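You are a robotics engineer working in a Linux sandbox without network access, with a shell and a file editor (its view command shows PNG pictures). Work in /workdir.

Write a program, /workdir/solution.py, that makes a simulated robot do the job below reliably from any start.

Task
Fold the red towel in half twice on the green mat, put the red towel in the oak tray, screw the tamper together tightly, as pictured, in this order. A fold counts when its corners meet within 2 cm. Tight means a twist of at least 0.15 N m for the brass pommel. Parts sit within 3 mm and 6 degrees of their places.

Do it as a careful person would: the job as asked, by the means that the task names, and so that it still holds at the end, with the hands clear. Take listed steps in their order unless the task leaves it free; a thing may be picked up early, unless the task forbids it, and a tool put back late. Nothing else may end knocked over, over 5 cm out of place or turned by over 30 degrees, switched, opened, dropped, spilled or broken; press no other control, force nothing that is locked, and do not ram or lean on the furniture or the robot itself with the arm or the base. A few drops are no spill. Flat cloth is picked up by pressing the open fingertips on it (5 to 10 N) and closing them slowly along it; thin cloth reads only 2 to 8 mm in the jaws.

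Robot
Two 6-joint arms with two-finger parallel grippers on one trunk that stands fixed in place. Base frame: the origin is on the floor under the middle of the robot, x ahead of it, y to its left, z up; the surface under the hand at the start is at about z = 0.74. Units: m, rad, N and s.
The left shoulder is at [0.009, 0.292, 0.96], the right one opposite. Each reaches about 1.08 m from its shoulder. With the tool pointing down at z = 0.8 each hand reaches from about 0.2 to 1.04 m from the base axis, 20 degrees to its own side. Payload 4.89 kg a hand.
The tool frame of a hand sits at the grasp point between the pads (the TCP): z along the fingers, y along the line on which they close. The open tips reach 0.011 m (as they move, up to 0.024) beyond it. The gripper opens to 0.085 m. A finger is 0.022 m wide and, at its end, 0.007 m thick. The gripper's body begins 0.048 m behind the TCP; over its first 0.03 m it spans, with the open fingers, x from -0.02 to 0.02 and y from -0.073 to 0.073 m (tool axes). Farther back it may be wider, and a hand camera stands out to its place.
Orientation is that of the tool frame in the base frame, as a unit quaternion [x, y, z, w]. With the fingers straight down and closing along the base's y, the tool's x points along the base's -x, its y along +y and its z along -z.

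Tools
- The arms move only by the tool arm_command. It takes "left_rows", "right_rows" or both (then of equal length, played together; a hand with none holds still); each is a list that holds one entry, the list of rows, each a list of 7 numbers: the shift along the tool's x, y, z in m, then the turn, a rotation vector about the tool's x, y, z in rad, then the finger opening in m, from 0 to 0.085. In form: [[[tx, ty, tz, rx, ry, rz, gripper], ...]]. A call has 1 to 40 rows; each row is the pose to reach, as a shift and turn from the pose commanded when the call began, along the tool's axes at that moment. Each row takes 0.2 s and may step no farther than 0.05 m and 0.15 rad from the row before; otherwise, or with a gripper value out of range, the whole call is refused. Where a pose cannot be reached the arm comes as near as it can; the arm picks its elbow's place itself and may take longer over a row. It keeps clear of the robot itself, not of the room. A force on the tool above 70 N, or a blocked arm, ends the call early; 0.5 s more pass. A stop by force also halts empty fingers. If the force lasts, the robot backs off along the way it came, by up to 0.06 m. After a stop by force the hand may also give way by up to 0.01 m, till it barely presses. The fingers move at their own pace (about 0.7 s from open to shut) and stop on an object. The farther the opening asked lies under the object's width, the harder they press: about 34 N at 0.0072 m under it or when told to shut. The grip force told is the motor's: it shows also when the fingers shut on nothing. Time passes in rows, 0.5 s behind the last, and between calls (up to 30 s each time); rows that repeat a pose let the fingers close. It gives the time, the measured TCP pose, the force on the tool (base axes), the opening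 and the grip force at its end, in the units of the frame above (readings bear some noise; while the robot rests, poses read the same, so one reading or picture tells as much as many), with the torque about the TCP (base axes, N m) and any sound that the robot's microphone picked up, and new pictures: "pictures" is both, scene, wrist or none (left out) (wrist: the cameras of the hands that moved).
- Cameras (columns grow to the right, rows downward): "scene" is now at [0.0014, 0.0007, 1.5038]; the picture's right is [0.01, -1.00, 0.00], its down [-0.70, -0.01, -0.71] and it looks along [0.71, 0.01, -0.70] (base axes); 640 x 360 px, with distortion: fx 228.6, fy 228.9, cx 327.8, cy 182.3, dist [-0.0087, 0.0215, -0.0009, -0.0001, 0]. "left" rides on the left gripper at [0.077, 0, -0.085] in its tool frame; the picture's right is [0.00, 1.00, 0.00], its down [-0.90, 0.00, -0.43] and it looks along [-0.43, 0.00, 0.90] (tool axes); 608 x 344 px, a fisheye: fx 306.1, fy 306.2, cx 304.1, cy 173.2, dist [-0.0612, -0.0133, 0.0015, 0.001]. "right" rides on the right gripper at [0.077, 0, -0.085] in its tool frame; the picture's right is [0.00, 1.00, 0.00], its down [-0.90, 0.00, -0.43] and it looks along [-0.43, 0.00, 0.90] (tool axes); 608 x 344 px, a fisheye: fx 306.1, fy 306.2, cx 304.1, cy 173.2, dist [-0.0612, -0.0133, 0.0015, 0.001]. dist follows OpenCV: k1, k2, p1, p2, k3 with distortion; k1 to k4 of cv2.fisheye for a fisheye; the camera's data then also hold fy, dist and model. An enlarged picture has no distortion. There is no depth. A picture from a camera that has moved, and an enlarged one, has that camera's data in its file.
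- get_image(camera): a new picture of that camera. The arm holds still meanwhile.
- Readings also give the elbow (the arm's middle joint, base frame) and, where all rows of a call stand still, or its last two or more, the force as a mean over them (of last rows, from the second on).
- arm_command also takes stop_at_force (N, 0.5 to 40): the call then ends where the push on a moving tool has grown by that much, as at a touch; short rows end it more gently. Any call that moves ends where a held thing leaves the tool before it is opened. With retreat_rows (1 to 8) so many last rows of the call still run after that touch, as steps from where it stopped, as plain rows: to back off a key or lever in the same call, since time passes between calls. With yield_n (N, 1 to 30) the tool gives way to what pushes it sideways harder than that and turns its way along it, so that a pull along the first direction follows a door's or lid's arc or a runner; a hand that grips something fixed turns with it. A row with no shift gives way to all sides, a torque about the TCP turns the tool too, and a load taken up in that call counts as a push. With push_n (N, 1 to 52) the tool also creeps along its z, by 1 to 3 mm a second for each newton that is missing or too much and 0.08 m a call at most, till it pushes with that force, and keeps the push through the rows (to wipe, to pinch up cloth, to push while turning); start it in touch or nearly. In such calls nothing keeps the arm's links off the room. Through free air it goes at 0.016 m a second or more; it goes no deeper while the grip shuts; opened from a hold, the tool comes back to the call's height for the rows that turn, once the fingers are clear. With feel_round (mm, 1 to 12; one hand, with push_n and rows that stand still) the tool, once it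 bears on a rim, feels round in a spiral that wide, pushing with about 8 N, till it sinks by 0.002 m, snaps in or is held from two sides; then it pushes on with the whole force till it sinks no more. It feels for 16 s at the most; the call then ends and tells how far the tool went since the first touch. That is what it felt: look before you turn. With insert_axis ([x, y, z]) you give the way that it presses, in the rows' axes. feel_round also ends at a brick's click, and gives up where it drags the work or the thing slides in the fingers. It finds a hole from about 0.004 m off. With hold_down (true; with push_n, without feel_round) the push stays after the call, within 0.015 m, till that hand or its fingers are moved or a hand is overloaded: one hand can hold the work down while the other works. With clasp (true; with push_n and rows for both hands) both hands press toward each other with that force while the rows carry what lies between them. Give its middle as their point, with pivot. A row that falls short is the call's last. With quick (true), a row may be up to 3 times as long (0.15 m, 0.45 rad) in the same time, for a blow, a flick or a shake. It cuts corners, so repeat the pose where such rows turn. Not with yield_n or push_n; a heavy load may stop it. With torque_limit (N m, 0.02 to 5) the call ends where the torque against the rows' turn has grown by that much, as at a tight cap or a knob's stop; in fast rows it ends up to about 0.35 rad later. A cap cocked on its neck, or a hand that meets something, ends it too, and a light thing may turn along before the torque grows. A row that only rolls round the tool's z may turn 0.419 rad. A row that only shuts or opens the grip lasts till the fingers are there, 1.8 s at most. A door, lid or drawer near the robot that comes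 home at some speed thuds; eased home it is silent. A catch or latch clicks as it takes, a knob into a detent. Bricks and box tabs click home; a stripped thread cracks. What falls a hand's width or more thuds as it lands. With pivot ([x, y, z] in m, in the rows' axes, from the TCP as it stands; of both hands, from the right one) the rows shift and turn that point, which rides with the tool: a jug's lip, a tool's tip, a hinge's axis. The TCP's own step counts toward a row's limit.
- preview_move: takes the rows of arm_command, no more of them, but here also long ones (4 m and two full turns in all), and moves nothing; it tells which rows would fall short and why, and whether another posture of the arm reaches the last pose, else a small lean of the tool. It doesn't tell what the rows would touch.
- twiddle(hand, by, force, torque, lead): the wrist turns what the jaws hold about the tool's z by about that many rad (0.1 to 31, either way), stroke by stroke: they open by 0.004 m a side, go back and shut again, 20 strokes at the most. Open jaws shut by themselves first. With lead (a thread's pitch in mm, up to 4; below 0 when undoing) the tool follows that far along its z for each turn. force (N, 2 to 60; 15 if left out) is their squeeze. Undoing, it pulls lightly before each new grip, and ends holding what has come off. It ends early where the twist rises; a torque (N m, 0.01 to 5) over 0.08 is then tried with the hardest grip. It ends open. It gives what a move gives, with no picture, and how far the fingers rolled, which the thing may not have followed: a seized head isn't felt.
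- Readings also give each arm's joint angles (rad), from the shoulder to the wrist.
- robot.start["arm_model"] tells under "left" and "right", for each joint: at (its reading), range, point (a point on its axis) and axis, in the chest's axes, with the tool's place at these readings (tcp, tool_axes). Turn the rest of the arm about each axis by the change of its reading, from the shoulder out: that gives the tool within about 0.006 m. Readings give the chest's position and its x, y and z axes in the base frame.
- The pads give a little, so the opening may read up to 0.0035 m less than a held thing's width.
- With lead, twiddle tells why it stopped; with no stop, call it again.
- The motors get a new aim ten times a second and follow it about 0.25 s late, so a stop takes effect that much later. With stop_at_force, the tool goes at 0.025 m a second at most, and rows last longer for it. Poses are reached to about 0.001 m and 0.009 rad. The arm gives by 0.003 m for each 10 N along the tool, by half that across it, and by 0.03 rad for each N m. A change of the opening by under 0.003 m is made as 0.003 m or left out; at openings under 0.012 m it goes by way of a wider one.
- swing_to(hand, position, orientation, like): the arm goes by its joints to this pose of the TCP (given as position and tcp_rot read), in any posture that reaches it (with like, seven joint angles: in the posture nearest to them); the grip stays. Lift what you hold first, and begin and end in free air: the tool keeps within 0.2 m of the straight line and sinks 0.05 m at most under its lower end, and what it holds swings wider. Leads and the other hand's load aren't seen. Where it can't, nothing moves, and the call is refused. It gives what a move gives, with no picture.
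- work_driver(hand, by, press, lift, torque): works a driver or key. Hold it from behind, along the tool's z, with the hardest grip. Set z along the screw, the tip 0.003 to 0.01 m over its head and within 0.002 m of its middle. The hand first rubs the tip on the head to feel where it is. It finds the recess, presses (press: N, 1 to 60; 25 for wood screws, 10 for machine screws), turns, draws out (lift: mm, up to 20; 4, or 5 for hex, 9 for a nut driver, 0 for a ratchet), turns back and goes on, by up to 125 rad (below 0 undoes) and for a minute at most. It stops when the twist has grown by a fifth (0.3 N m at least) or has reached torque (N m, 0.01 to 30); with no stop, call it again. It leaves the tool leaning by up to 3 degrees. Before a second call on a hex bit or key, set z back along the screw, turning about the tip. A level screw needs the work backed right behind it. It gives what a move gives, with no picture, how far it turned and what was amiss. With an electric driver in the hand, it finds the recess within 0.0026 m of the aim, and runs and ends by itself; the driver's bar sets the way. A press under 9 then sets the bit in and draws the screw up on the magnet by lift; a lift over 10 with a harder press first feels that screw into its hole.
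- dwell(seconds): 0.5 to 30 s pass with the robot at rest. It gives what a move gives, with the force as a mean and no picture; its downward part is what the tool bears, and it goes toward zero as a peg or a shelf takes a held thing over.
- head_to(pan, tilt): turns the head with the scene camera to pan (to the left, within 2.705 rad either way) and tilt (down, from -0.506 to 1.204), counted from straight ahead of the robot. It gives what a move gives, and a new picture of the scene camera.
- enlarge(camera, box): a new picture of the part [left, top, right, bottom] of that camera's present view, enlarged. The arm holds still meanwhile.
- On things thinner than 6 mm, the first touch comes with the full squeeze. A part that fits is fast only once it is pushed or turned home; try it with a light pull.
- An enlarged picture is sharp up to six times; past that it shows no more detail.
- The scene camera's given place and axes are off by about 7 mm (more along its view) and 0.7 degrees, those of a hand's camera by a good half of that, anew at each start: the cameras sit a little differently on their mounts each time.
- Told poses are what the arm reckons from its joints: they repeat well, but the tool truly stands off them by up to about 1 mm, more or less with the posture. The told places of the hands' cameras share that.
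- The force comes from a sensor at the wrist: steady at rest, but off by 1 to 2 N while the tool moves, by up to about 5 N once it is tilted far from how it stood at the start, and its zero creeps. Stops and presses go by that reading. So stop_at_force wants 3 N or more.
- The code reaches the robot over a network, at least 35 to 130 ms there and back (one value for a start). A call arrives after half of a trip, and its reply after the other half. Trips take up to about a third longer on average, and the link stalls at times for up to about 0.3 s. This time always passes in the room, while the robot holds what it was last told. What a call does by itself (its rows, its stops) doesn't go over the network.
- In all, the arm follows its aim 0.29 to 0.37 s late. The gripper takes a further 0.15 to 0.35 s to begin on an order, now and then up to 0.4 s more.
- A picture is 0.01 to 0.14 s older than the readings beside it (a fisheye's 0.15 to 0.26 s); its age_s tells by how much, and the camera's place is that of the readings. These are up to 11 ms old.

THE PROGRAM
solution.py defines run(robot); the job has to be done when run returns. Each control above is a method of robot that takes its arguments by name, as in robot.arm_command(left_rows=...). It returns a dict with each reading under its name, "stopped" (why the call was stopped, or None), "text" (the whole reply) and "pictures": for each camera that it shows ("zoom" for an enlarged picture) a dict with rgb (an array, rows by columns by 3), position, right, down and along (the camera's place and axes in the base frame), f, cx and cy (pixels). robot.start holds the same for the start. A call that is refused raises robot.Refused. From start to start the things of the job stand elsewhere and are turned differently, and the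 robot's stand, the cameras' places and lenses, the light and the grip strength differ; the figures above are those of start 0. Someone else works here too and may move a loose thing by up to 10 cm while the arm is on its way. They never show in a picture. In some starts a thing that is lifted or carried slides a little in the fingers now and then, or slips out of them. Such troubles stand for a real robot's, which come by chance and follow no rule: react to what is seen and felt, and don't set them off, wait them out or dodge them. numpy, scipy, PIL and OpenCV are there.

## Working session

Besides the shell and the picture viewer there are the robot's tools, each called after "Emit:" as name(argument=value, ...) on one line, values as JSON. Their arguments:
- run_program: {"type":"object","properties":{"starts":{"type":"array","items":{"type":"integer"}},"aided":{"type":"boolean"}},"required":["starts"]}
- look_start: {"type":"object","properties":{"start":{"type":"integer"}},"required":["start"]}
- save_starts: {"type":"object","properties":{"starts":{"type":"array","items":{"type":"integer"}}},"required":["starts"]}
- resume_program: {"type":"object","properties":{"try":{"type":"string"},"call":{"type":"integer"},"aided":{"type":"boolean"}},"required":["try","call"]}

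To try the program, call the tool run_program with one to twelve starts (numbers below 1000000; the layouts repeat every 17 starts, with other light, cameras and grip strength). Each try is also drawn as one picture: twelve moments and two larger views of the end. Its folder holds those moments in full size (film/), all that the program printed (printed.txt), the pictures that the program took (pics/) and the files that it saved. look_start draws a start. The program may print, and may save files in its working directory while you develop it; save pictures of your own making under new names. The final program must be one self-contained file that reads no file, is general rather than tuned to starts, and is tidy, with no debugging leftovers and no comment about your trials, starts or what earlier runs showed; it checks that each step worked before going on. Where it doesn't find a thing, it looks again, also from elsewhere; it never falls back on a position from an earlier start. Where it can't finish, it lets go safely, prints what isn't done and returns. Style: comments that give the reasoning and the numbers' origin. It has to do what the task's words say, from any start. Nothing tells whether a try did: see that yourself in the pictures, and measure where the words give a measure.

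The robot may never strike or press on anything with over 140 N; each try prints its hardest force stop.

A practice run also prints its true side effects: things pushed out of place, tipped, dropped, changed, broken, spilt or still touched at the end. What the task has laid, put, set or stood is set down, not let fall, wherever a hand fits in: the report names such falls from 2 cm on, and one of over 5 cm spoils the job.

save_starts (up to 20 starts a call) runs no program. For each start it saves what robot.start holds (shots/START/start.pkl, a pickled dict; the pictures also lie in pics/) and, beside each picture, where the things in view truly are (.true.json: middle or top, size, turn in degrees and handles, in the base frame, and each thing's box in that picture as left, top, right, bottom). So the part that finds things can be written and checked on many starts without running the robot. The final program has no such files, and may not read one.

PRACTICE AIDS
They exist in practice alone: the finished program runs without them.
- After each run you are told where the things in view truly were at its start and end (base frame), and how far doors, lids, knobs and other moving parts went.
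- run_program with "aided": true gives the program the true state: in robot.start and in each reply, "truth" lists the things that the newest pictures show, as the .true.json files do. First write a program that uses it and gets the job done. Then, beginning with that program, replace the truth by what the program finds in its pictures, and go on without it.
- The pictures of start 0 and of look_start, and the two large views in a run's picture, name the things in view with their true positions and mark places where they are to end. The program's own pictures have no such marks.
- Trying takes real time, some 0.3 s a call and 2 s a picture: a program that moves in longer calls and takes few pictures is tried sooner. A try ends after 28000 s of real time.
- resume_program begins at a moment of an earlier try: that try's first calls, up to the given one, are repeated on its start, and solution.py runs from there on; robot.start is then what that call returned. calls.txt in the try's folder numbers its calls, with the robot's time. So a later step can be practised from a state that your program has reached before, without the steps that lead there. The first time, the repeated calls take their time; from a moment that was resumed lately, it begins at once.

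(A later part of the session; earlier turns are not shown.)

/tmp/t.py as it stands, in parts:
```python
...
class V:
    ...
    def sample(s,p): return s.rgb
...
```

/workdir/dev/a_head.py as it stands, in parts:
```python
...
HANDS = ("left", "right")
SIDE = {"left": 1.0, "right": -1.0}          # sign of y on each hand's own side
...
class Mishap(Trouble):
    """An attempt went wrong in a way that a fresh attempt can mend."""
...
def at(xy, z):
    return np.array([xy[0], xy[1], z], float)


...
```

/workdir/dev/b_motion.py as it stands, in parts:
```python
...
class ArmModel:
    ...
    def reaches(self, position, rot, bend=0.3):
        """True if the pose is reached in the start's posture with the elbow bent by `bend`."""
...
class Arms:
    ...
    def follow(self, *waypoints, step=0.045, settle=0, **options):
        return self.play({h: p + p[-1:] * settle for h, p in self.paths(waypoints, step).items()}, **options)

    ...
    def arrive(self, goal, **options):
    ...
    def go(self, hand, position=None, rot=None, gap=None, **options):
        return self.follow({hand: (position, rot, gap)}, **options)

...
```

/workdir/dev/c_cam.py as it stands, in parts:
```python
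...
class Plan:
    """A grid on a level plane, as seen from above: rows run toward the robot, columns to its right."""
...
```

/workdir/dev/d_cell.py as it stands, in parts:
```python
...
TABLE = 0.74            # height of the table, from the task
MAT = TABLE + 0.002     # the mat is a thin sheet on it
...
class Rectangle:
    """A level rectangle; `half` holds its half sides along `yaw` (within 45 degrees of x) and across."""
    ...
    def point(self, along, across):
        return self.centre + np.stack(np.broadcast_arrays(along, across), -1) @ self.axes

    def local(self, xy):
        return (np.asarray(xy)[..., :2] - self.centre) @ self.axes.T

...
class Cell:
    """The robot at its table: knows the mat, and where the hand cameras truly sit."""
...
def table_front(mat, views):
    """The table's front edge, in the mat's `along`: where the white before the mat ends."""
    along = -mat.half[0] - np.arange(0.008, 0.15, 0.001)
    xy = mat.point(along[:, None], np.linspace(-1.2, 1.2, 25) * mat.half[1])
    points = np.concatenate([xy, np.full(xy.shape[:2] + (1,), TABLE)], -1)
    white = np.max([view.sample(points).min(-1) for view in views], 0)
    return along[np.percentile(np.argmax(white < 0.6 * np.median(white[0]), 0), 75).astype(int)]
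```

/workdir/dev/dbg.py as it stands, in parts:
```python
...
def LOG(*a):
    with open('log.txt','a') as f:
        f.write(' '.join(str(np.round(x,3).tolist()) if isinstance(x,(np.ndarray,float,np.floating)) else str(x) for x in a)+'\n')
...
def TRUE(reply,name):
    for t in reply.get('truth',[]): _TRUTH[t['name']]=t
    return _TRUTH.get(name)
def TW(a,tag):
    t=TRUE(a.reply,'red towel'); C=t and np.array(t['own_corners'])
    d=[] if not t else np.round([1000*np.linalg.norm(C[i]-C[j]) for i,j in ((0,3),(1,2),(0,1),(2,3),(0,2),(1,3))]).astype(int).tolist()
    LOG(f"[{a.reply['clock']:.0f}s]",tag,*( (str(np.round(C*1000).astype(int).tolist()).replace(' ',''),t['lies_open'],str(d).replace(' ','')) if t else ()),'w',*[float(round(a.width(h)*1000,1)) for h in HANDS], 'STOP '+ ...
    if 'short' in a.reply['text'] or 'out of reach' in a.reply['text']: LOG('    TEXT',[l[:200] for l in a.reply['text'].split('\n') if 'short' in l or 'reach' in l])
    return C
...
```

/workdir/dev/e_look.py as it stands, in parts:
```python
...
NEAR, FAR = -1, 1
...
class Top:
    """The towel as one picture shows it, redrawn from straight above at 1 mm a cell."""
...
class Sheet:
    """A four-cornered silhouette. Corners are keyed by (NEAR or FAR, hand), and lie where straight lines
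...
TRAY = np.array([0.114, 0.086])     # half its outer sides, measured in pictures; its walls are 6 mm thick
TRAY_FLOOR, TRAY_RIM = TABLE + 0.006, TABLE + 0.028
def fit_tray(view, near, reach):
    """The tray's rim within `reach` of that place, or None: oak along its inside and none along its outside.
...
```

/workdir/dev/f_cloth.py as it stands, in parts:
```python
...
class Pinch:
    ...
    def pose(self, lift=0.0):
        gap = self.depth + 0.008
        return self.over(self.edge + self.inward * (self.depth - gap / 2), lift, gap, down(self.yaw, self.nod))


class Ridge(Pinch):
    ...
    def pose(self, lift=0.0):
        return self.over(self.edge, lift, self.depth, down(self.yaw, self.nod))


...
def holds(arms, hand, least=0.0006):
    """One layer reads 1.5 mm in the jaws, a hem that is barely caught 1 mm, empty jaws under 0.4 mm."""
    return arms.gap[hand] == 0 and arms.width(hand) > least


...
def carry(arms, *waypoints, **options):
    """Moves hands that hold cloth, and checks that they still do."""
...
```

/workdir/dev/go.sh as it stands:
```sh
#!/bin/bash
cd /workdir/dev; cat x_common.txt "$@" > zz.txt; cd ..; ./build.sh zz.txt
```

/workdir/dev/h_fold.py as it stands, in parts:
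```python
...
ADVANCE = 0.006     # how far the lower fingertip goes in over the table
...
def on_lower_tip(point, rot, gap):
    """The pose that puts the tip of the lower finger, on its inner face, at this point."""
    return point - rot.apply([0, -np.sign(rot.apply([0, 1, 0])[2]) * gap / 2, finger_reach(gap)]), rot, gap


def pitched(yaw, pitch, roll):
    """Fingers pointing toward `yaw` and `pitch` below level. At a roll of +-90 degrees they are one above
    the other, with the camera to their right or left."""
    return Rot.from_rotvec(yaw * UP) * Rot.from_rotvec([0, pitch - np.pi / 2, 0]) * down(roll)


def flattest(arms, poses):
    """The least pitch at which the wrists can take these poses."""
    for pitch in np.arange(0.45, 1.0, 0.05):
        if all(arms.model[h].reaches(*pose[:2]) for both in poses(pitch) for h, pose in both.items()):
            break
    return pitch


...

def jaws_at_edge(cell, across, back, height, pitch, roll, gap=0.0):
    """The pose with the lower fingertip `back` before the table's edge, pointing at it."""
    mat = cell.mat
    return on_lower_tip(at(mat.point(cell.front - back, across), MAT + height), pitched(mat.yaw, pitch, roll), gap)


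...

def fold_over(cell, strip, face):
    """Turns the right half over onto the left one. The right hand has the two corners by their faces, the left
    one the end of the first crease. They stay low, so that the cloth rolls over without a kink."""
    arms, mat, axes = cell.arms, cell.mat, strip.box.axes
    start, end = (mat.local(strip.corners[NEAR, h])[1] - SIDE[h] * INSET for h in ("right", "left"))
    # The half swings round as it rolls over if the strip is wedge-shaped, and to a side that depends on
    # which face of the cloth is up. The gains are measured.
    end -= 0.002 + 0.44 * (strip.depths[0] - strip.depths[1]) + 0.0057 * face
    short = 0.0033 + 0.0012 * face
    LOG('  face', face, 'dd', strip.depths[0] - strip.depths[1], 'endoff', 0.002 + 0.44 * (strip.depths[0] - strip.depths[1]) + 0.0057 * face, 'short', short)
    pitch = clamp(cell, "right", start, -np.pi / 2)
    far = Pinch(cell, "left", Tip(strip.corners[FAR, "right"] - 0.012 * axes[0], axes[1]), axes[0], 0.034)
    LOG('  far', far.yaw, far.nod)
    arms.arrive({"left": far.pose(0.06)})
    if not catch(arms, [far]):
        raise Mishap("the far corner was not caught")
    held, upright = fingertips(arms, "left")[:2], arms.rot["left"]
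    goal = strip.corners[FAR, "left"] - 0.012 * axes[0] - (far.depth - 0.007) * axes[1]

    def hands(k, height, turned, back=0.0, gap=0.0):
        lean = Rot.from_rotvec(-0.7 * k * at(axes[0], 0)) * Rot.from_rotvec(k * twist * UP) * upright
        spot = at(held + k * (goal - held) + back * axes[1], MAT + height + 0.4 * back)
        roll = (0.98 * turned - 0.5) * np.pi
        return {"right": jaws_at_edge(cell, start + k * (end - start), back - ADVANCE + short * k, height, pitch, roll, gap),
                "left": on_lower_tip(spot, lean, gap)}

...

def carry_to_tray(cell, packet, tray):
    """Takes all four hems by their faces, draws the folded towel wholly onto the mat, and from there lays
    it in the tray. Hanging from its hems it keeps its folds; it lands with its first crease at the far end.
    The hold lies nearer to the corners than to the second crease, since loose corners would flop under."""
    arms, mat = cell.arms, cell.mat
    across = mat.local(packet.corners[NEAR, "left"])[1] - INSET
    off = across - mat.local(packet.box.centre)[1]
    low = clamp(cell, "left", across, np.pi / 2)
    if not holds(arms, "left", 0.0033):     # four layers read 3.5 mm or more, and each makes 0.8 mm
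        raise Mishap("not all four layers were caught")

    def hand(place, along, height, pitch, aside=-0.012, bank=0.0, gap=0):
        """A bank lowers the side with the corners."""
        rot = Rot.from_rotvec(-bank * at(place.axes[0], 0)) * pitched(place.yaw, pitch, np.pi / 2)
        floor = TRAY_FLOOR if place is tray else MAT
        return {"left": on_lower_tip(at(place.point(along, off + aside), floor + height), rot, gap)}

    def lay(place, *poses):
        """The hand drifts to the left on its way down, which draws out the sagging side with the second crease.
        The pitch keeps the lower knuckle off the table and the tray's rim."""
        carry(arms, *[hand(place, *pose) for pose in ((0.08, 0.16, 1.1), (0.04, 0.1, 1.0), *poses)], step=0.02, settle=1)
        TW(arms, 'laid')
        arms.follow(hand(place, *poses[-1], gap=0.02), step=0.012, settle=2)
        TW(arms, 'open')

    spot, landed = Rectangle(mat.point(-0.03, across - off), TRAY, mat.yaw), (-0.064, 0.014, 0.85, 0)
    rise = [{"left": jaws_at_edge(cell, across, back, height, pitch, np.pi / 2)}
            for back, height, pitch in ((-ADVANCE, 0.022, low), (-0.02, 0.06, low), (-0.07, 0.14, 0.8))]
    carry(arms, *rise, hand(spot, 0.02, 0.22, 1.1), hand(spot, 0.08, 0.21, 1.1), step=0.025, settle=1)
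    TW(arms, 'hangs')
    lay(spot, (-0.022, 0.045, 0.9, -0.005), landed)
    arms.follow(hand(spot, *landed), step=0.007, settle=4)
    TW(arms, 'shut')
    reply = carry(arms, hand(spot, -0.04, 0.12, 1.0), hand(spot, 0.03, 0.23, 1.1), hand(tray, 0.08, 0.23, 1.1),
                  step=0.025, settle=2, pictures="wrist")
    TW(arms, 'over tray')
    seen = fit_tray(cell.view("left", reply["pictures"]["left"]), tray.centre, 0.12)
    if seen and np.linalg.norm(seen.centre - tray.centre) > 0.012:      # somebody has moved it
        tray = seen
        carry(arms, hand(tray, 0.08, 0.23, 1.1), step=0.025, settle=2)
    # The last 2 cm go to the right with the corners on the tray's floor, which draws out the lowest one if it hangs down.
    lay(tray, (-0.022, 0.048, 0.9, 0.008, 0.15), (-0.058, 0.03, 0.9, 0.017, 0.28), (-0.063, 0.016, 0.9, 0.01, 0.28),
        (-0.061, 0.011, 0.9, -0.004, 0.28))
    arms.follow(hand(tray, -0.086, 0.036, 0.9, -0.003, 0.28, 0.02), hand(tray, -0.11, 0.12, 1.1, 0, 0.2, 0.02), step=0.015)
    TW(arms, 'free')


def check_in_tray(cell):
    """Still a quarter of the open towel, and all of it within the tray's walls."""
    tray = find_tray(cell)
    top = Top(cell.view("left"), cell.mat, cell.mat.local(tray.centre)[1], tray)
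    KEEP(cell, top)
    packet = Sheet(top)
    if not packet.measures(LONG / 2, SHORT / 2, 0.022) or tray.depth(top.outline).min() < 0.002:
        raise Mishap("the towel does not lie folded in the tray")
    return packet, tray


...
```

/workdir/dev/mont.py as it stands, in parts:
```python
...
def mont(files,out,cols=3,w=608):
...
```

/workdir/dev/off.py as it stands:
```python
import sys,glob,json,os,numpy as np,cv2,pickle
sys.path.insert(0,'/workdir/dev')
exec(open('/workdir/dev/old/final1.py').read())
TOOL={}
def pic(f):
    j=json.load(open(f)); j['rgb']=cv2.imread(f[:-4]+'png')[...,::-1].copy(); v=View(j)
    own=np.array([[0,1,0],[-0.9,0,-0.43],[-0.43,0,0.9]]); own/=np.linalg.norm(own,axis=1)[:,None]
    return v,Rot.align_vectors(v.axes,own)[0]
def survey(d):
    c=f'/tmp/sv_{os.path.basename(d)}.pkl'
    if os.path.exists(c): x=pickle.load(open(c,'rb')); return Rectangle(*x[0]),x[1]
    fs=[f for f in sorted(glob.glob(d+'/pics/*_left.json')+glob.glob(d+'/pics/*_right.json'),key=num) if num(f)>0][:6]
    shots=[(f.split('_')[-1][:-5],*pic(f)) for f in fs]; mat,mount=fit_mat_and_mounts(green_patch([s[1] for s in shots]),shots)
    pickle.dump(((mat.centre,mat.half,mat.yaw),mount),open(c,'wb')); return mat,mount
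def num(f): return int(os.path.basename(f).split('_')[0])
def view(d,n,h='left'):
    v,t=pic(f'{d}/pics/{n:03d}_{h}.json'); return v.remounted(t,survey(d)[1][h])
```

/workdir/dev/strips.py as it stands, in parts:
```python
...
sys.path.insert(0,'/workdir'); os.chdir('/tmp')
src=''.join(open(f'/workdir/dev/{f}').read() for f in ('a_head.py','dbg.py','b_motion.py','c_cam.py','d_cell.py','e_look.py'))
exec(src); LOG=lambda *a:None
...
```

View /tmp/m.png

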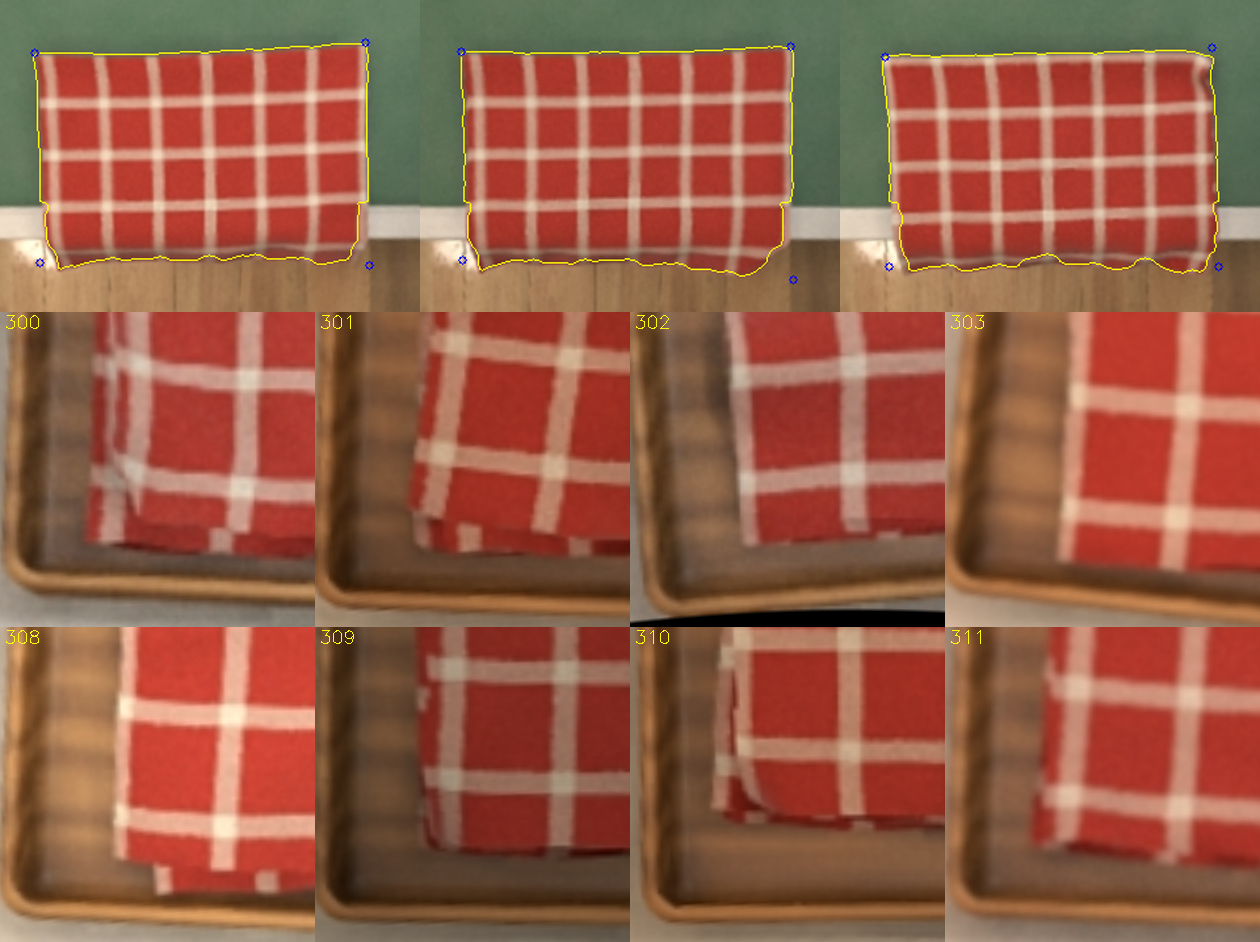

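```bash
cd /workdir; cat > /tmp/a.py <<'E'
exec(open('/workdir/dev/off.py').read()); from mont import mont
ims=[]
for k in range(300,312):
    d=f'/workdir/runs/088_start{k}'; mat,m=survey(d)
    fs=[f for f in sorted(glob.glob(d+'/pics/*_left.json')+glob.glob(d+'/pics/*_right.json'),key=num) if num(f)>0][4:6]
    vs=[view(d,num(f),f.split('_')[-1][:-5]) for f in fs]; fr=table_front(mat,vs)
    along = -mat.half[0] - np.arange(0.008, 0.15, 0.001)
    xy = mat.point(along[:, None], np.linspace(-1.2, 1.2, 25) * mat.half[1]); points = np.concatenate([xy, np.full(xy.shape[:2] + (1,), TABLE)], -1)
    white = np.max([v.sample(points).min(-1) for v in vs], 0)
    print(k,mat.half.round(4),round(fr,4),np.argmax(white < 0.6 * np.median(white[0]), 0).tolist())
    if k in(305,310):
        ims+= [vs[0].rgb[...,::-1]]+[f[:-4]+'png' for f in sorted(glob.glob(d+'/pics/*zoom.json'),key=num)[:2]]
mont(ims,'/tmp/m.png',3,400)
E
python3 /tmp/a.py
```

```text
300 [0.1498 0.2149] -0.1748 [17, 17, 17, 17, 17, 17, 17, 17, 17, 17, 17, 17, 17, 17, 17, 17, 18, 18, 17, 17, 18, 18, 18, 17, 18]
301 [0.1502 0.2156] -0.1762 [17, 17, 17, 16, 16, 16, 16, 16, 17, 17, 17, 17, 17, 17, 17, 17, 18, 18, 18, 18, 18, 18, 18, 18, 18]
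302 [0.1496 0.2149] -0.1746 [16, 16, 15, 14, 15, 15, 15, 15, 16, 16, 16, 17, 17, 17, 17, 17, 17, 17, 17, 17, 17, 17, 17, 17, 17]
303 [0.1497 0.2148] -0.1747 [17, 17, 17, 16, 16, 16, 16, 16, 17, 17, 17, 17, 17, 17, 17, 17, 18, 17, 17, 18, 17, 18, 18, 17, 17]
304 [0.1489 0.2137] -0.1739 [17, 16, 16, 16, 16, 16, 16, 16, 17, 17, 17, 17, 18, 17, 17, 17, 17, 17, 17, 17, 17, 17, 17, 17, 17]
305 [0.1486 0.2132] -0.1876 [19, 19, 18, 18, 18, 18, 19, 20, 22, 36, 38, 35, 54, 33, 20, 19, 31, 69, 20, 19, 19, 20, 31, 19, 21]
306 [0.1487 0.2134] -0.1747 [18, 18, 18, 18, 18, 17, 17, 17, 17, 17, 17, 18, 18, 18, 18, 18, 18, 18, 18, 18, 18, 18, 18, 18, 18]
307 [0.1491 0.214 ] -0.1751 [17, 17, 17, 16, 15, 15, 15, 16, 17, 17, 17, 18, 19, 18, 18, 18, 18, 18, 18, 18, 18, 18, 18, 18, 18]
308 [0.149  0.2139] -0.174 [17, 17, 17, 16, 16, 16, 16, 16, 17, 17, 17, 17, 17, 17, 17, 17, 17, 17, 17, 18, 17, 18, 17, 17, 17]
309 [0.1499 0.2151] -0.1749 [17, 17, 17, 17, 17, 17, 16, 16, 16, 17, 17, 17, 17, 17, 17, 17, 17, 17, 17, 17, 17, 17, 17, 17, 17]
310 [0.1486 0.2136] -0.1746 [16, 16, 15, 14, 14, 15, 15, 16, 17, 17, 17, 17, 17, 17, 17, 17, 18, 18, 18, 18, 18, 18, 18, 18, 18]
311 [0.1493 0.2142] -0.1743 [18, 17, 17, 17, 17, 16, 16, 17, 17, 17, 18, 17, 18, 18, 18, 17, 17, 17, 17, 17, 17, 17, 17, 16, 17]
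```

View /tmp/m.png

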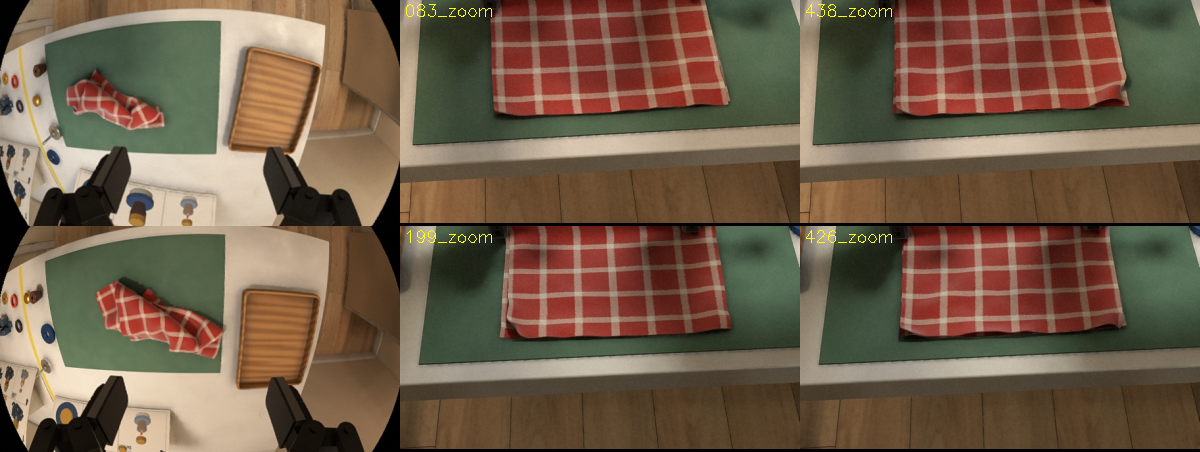

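```bash
cd /workdir; cat > /tmp/a.py <<'E'
exec(open('/workdir/dev/off.py').read()); from mont import mont
def front(mat,views):
    along = -mat.half[0] - np.arange(0.008, 0.15, 0.001)
    xy = mat.point(along[:, None], np.linspace(-1.2, 1.2, 25) * mat.half[1]); points = np.concatenate([xy, np.full(xy.shape[:2] + (1,), TABLE)], -1)
    white = np.max([v.sample(points).min(-1) for v in views], 0)
    k=np.argmax(white < 0.6 * np.median(white[0]), 0)
    return along[ndimage.gaussian_filter1d(np.median(white,1),1.5,order=1)[:60].argmin()], along[int(np.percentile(k,30))+1]
rows=[[],[],[]]
for k in range(300,312):
    d=f'/workdir/runs/088_start{k}'; mat,m=survey(d)
    fs=[f for f in sorted(glob.glob(d+'/pics/*_left.json')+glob.glob(d+'/pics/*_right.json'),key=num) if num(f)>0][4:6]
    print(k,np.round(front(mat,[view(d,num(f),f.split('_')[-1][:-5]) for f in fs]),4))
    if k not in (300,301,308,309,310,303): continue
    ns=sorted(num(f) for f in glob.glob(d+'/pics/*_left.json'))
    pk=[n for n in ns if abs(view(d,n).origin[2]-(MAT+0.415))<0.015][-1]
    s=Sheet(Top(view(d,pk),mat)); print('   ',pk,ns[-5:],[round(b*1000) for b in s.blunt.values()])
    tray=fit_tray(view(d,ns[-1]),mat.point(0,0.33),0.14)
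    for r,(n,c,z) in enumerate(((pk,s.corners[NEAR,'left']+[0.025,-0.025],MAT+0.008),(ns[-3],tray.point(-0.06,0.035),TRAY_FLOOR+0.008),(ns[-1],tray.point(-0.06,0.035),TRAY_FLOOR+0.008))):
        im=view(d,n).sample(Plan(c,np.array([0.045,0.045]),z,0.0004).points)[...,::-1].copy(); cv2.putText(im,str(k),(4,16),0,0.6,(0,255,255),1); rows[r].append(im)
mont(sum(rows,[]),'/tmp/m.png',6,220)
E
python3 /tmp/a.py
```

```text
300 [-0.1738 -0.1758]
    340 [360, 363, 364, 374, 375] [6, 5, 3, 1]
301 [-0.1742 -0.1762]
    290 [304, 311, 312, 321, 322] [11, 6, 3, 0]
302 [-0.1736 -0.1746]
303 [-0.1737 -0.1757]
    120 [135, 142, 143, 153, 154] [2, 11, 10, 1]
304 [-0.1729 -0.1749]
305 [-0.1726 -0.1766]
306 [-0.1737 -0.1757]
307 [-0.1741 -0.1751]
308 [-0.173 -0.175]
    138 [153, 160, 161, 171, 172] [10, 10, 23, 2]
309 [-0.1739 -0.1759]
    567 [580, 587, 588, 597, 598] [7, 5, 11, 2]
310 [-0.1726 -0.1736]
    1158 [1184, 1185, 1194, 1197, 1198] [4, 7, 3, 1]
311 [-0.1743 -0.1753]
```

View /tmp/m.png

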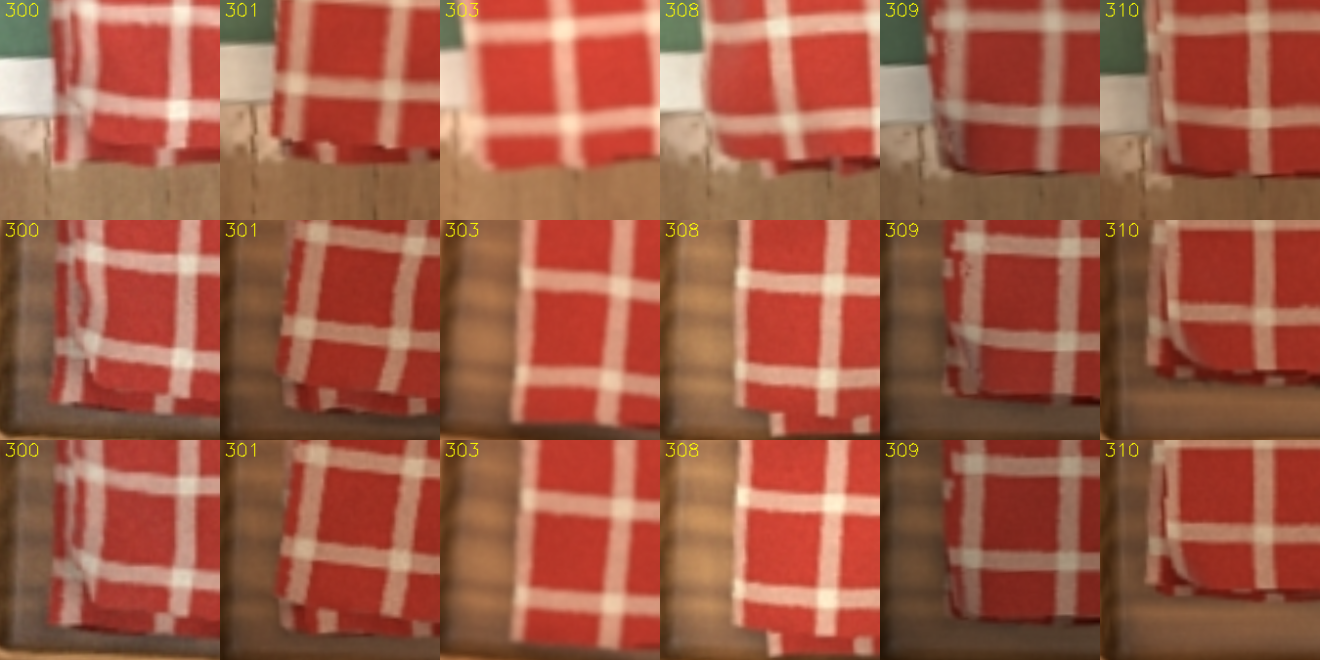

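```bash
cd /workdir/dev; mkdir -p old/v88; cp a_head.py dbg.py [b-z]_*.py old/v88/; python3 - <<'E'
import re
def sub(f,*pairs):
    s=open(f).read()
    for a,b in pairs:
        assert s.count(a)==1,(f,a,s.count(a))
        s=s.replace(a,b)
    open(f,'w').write(s)
sub('d_cell.py',('''    """The table's front edge, in the mat's `along`: where the white before the mat ends."""''',
'''    """The table's front edge, in the mat's `along`: where the white before the mat falls off most steeply.
    The median along the edge leaves out glare on the floor. The rounded edge darkens 1 mm before its end."""'''),
('''    return along[np.percentile(np.argmax(white < 0.6 * np.median(white[0]), 0), 75).astype(int)]''',
'''    return along[ndimage.gaussian_filter1d(np.median(white, 1), 1.5, order=1).argmin()] - 0.001'''))
s=open('h_fold.py').read()
a,b=s.index('def jaws_at_edge'),s.index('def fold_over')
s=s[:a]+'''def on_hem(place, along, across, z, pitch, roll, splay=0.0, gap=0.0):
    """The pose with the lower fingertip at this spot of a rectangle, pointing along it. A splay swings the hand
    toward its camera's side; then it is the fingertip's leading corner that comes as far as the spot."""
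    square = pitched(place.yaw, pitch, roll)
    tip = at(place.point(along, across), z) - square.apply([0, 0, 0.011 * np.sin(splay)])
    return on_lower_tip(tip, square * Rot.from_rotvec([0, -splay, 0]), gap)


def clamp(cell, holds_at):
    """Takes the overhanging hems by their faces, each hand at its (across, splay): the lower finger goes in beneath
    them, rises along the table's edge to scoop up what droops, and slides in under them before the upper one shuts."""
    arms = cell.arms

    def jaws(back, height, pitch, gap):
        return {h: on_hem(cell.mat, cell.front - back, across, MAT + height, pitch, SIDE[h] * np.pi / 2, splay, gap)
                for h, (across, splay) in holds_at.items()}

    low = flattest(arms, lambda pitch: [jaws(0.05, -0.03, pitch, 0.05), jaws(-ADVANCE, 0.007, pitch, 0)])
    LOG('  pitch', low)
    arms.arrive(jaws(0.06, 0.05, low + 0.2, 0.05))
    arms.follow(jaws(0.05, -0.03, low, 0.05), jaws(0.003, -0.03, low, 0.05), jaws(0.003, -0.004, low, 0.05), step=0.025)
    arms.follow(jaws(0.003, 0.007, low, 0.05), jaws(-ADVANCE, 0.007, low, 0.05), step=0.006)
    arms.follow(jaws(-ADVANCE, 0.007, low, 0), step=0.007, settle=5)
    TW(arms, 'clamped')
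    return low


'''+s[b:]
a,b=s.index('def carry_to_tray'),s.index('def check_in_tray')
s=s[:a]+'''def carry_to_tray(cell, packet, tray):
    """Takes all four hems by their faces, draws the folded towel wholly onto the mat, and from there lays it in the
    tray. The left hand has the very corners, so that none can flop under; the right hand, beside the second crease,
    keeps the hems straight. Hanging from them the towel keeps its folds, and lands with its first crease farthest."""
    arms, mat = cell.arms, cell.mat
    across = {h: mat.local(packet.corners[NEAR, h])[1] - SIDE[h] * VAR['inset'][h] for h in HANDS}
    middle, splay = mat.local(packet.box.centre)[1], VAR['splay']
    low = clamp(cell, {h: (across[h], splay[h]) for h in HANDS})
    if not holds(arms, "left", 0.0033):     # four layers read 3.5 mm or more, and each makes 0.8 mm
        raise Mishap("not all four corners were caught")

    def hands(place, along, height, pitch, aside=0.0, gap=0):
        floor = TRAY_FLOOR if place is tray else MAT
        return {h: on_hem(place, along, across[h] - middle + aside, floor + height, pitch, SIDE[h] * np.pi / 2, splay[h], gap)
                for h in HANDS}

    def lay(place):
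        """The pitch keeps the lower knuckles off the table and the tray's rim."""
        carry(arms, *[hands(place, *pose) for pose in VAR['lay']], step=0.02, settle=1)
        TW(arms, 'laid')
        arms.follow(hands(place, *VAR['lay'][-1], gap=0.02), step=0.012, settle=2)
        TW(arms, 'open')

    edge, spot = (Rectangle(mat.point(along, middle), TRAY, mat.yaw) for along in (cell.front, -0.03))
    carry(arms, hands(edge, ADVANCE, 0.022, low), hands(edge, 0.02, 0.06, low), hands(edge, 0.07, 0.14, 0.8),
          hands(spot, 0.02, 0.22, 1.1), hands(spot, 0.08, 0.21, 1.1), step=0.025, settle=1)
    TW(arms, 'hangs')
    lay(spot)
    arms.follow(hands(spot, *VAR['lay'][-1]), step=0.007, settle=4)
    TW(arms, 'shut')
    reply = carry(arms, hands(spot, -0.04, 0.12, 1.0), hands(spot, 0.03, 0.23, 1.1), hands(tray, 0.08, 0.23, 1.1),
                  step=0.025, settle=2, pictures="wrist")
    TW(arms, 'over tray')
    seen = fit_tray(cell.view("left", reply["pictures"]["left"]), tray.centre, 0.12)
    if seen and np.linalg.norm(seen.centre - tray.centre) > 0.012:      # somebody has moved it
        tray = seen
        carry(arms, hands(tray, 0.08, 0.23, 1.1), step=0.025, settle=2)
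    lay(tray)
    arms.follow(*[hands(tray, *pose, gap=0.02) for pose in VAR['out']], step=0.015)
    TW(arms, 'free')
    arms.follow({h: (arms.pos[h] + [0, SIDE[h] * 0.06 - 0.06, 0.05], None, None) for h in HANDS})
    arms.go("right", *arms.pose("right", at(mat.point(-0.06, -0.2), MAT + 0.22), 0, 0.04))


'''+s[b:]
open('h_fold.py','w').write(s)
sub('h_fold.py',('pitch = clamp(cell, "right", start, -np.pi / 2)','pitch = clamp(cell, {"right": (start, 0)})'),
('''{"right": jaws_at_edge(cell, start + k * (end - start), back - ADVANCE + short * k, height, pitch, roll, gap),''',
 '''{"right": on_hem(mat, along, start + k * (end - start), MAT + height, pitch, roll, gap=gap),'''),
('''        roll = (0.98 * turned - 0.5) * np.pi
''','''        along, roll = cell.front + ADVANCE - back - k * short, (0.98 * turned - 0.5) * np.pi
'''))
s=open('dbg.py').read(); s=s[:s.index('CAP=')]+"CAP=1000; VAR={'inset':{'left':0.012,'right':0.026},'splay':{'left':0.2,'right':0.4},'lay':[(0.08,0.16,1.1),(0.04,0.1,1.0),(-0.022,0.045,0.9),(-0.062,0.012,0.9)],'out':[(-0.086,0.036,0.9),(-0.11,0.12,1.1)]}\n"; open('dbg.py','w').write(s)
E
cat > exp20.txt <<'E'
def run(robot):
    cell=Cell(robot); arms=cell.arms
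    t=TRUE(robot.start,'green mat'); LOG(t)
    for mx,my in ((0.745,0.005),(0.745,-0.095),(0.845,0.005),(0.845,-0.095)):
      mat=Rectangle([mx,my],[0.15,0.215],0); tray=Rectangle([mx+0.0,my+0.335],TRAY,0); middle=0.08
      edge,spot=(Rectangle(mat.point(a,middle),TRAY,0) for a in (-0.175,-0.03))
      for sl,sr in ((0,0.2),(0.1,0.3),(0.2,0.4),(0.3,0.5),(0.4,0.4),(0.5,0.5),(0.7,0.7)):
        def hands(place,along,height,pitch,gap=0.02): return {h:on_hem(place,along,a,MAT+height,pitch,SIDE[h]*np.pi/2,s,gap) for h,a,s in (('left',0.05,sl),('right',-0.036,sr))}
        low=flattest(arms,lambda p:[hands(edge,-0.05,-0.03,p,0.05),hands(edge,0.006,0.007,p,0)])
        poses=dict(pre=hands(edge,-0.06,0.05,low+0.2,0.05),under=hands(edge,-0.05,-0.03,low,0.05),clamp=hands(edge,0.006,0.007,low),hang=hands(spot,0.08,0.21,1.1),laid=hands(spot,-0.062,0.012,0.9),over=hands(tray,0.08,0.23,1.1),mid=hands(tray,0.08,0.16,1.1),tray=hands(tray,-0.062,0.016,0.9),out=hands(tray,-0.11,0.12,1.1))
        res=[]
        if (mx,my,sl)==(0.745,0.005,0): arms.arrive({h:arms.pose(h,[0.6,0.08+SIDE[h]*0.25,0.95],-SIDE[h]*np.pi/2) for h in HANDS})
        for k,p in poses.items():
            paths={h:q[::-1][::1+len(q)//41][::-1] for h,q in arms.paths([p]).items()}
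            text=robot.preview_move(**arms.rows(paths))['text']
            res.append(k+':'+''.join('.' if arms.model[h].reaches(*p[h][:2]) else h[0].upper() for h in HANDS)+('X' if 'fall short' in text else 'ok'))
            if 'fall short' in text and sl in (0.2,0.5): LOG('      ',k,text[:330].replace('\n',' '))
        LOG(mx,my,sl,sr,'low',round(low,2),*res)
E
./go.sh exp20.txt
```

```text
(no output)
```

Emit:
run_program(starts=[303], aided=true)

```text
start 303: the program ran to its end; ended at 28 s after 254 calls; force stops 0; side effects: none; picture: runs/089_start303/film.png
truly, at the start (base frame, m): red towel middle [0.731, 0.002, 0.76], its own corners [[0.675, -0.051, 0.745], [0.786, -0.076, 0.746], [0.798, -0.062, 0.743], [0.667, 0.106, 0.744]], 22% lying open; towel tray top [0.725, 0.335, 0.746], turned -96.0 degrees; tamping disc middle [0.909, -0.269, 0.777], turned 93.0 degrees; blue levelling collar middle [0.765, -0.276, 0.745], turned 75.0 degrees; walnut tamper grip middle [0.688, -0.272, 0.758], turned -161.0 degrees; brass pommel middle [0.859, -0.342, 0.749], turned 149.0 degrees; new seal middle [0.675, -0.403, 0.745], turned -90.0 degrees; oak tray middle [0.725, 0.335, 0.754], turned -96.0 degrees; brass crown disc middle [0.655, -0.481, 0.745], turned -90.0 degrees; cracked seal middle [0.76, -0.403, 0.745], turned -90.0 degrees; knurled nut middle [0.655, -0.553, 0.748], turned -90.0 degrees
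truly, at the end (base frame, m): red towel middle [0.731, 0.002, 0.76], its own corners [[0.675, -0.051, 0.745], [0.786, -0.076, 0.746], [0.798, -0.062, 0.743], [0.667, 0.106, 0.744]], 22% lying open; towel tray top [0.725, 0.335, 0.746], turned -96.0 degrees; tamping disc middle [0.909, -0.269, 0.777], turned 93.0 degrees; blue levelling collar middle [0.765, -0.276, 0.745], turned 75.0 degrees; walnut tamper grip middle [0.688, -0.272, 0.758], turned -161.0 degrees; brass pommel middle [0.859, -0.342, 0.749], turned 149.0 degrees; oak tray middle [0.725, 0.335, 0.754], turned -96.0 degrees; new seal middle [0.675, -0.403, 0.745], turned -90.0 degrees; cracked seal middle [0.76, -0.403, 0.745], turned -90.0 degrees; brass crown disc middle [0.655, -0.481, 0.745], turned -90.0 degrees; knurled nut middle [0.655, -0.553, 0.748], turned -90.0 degrees
```

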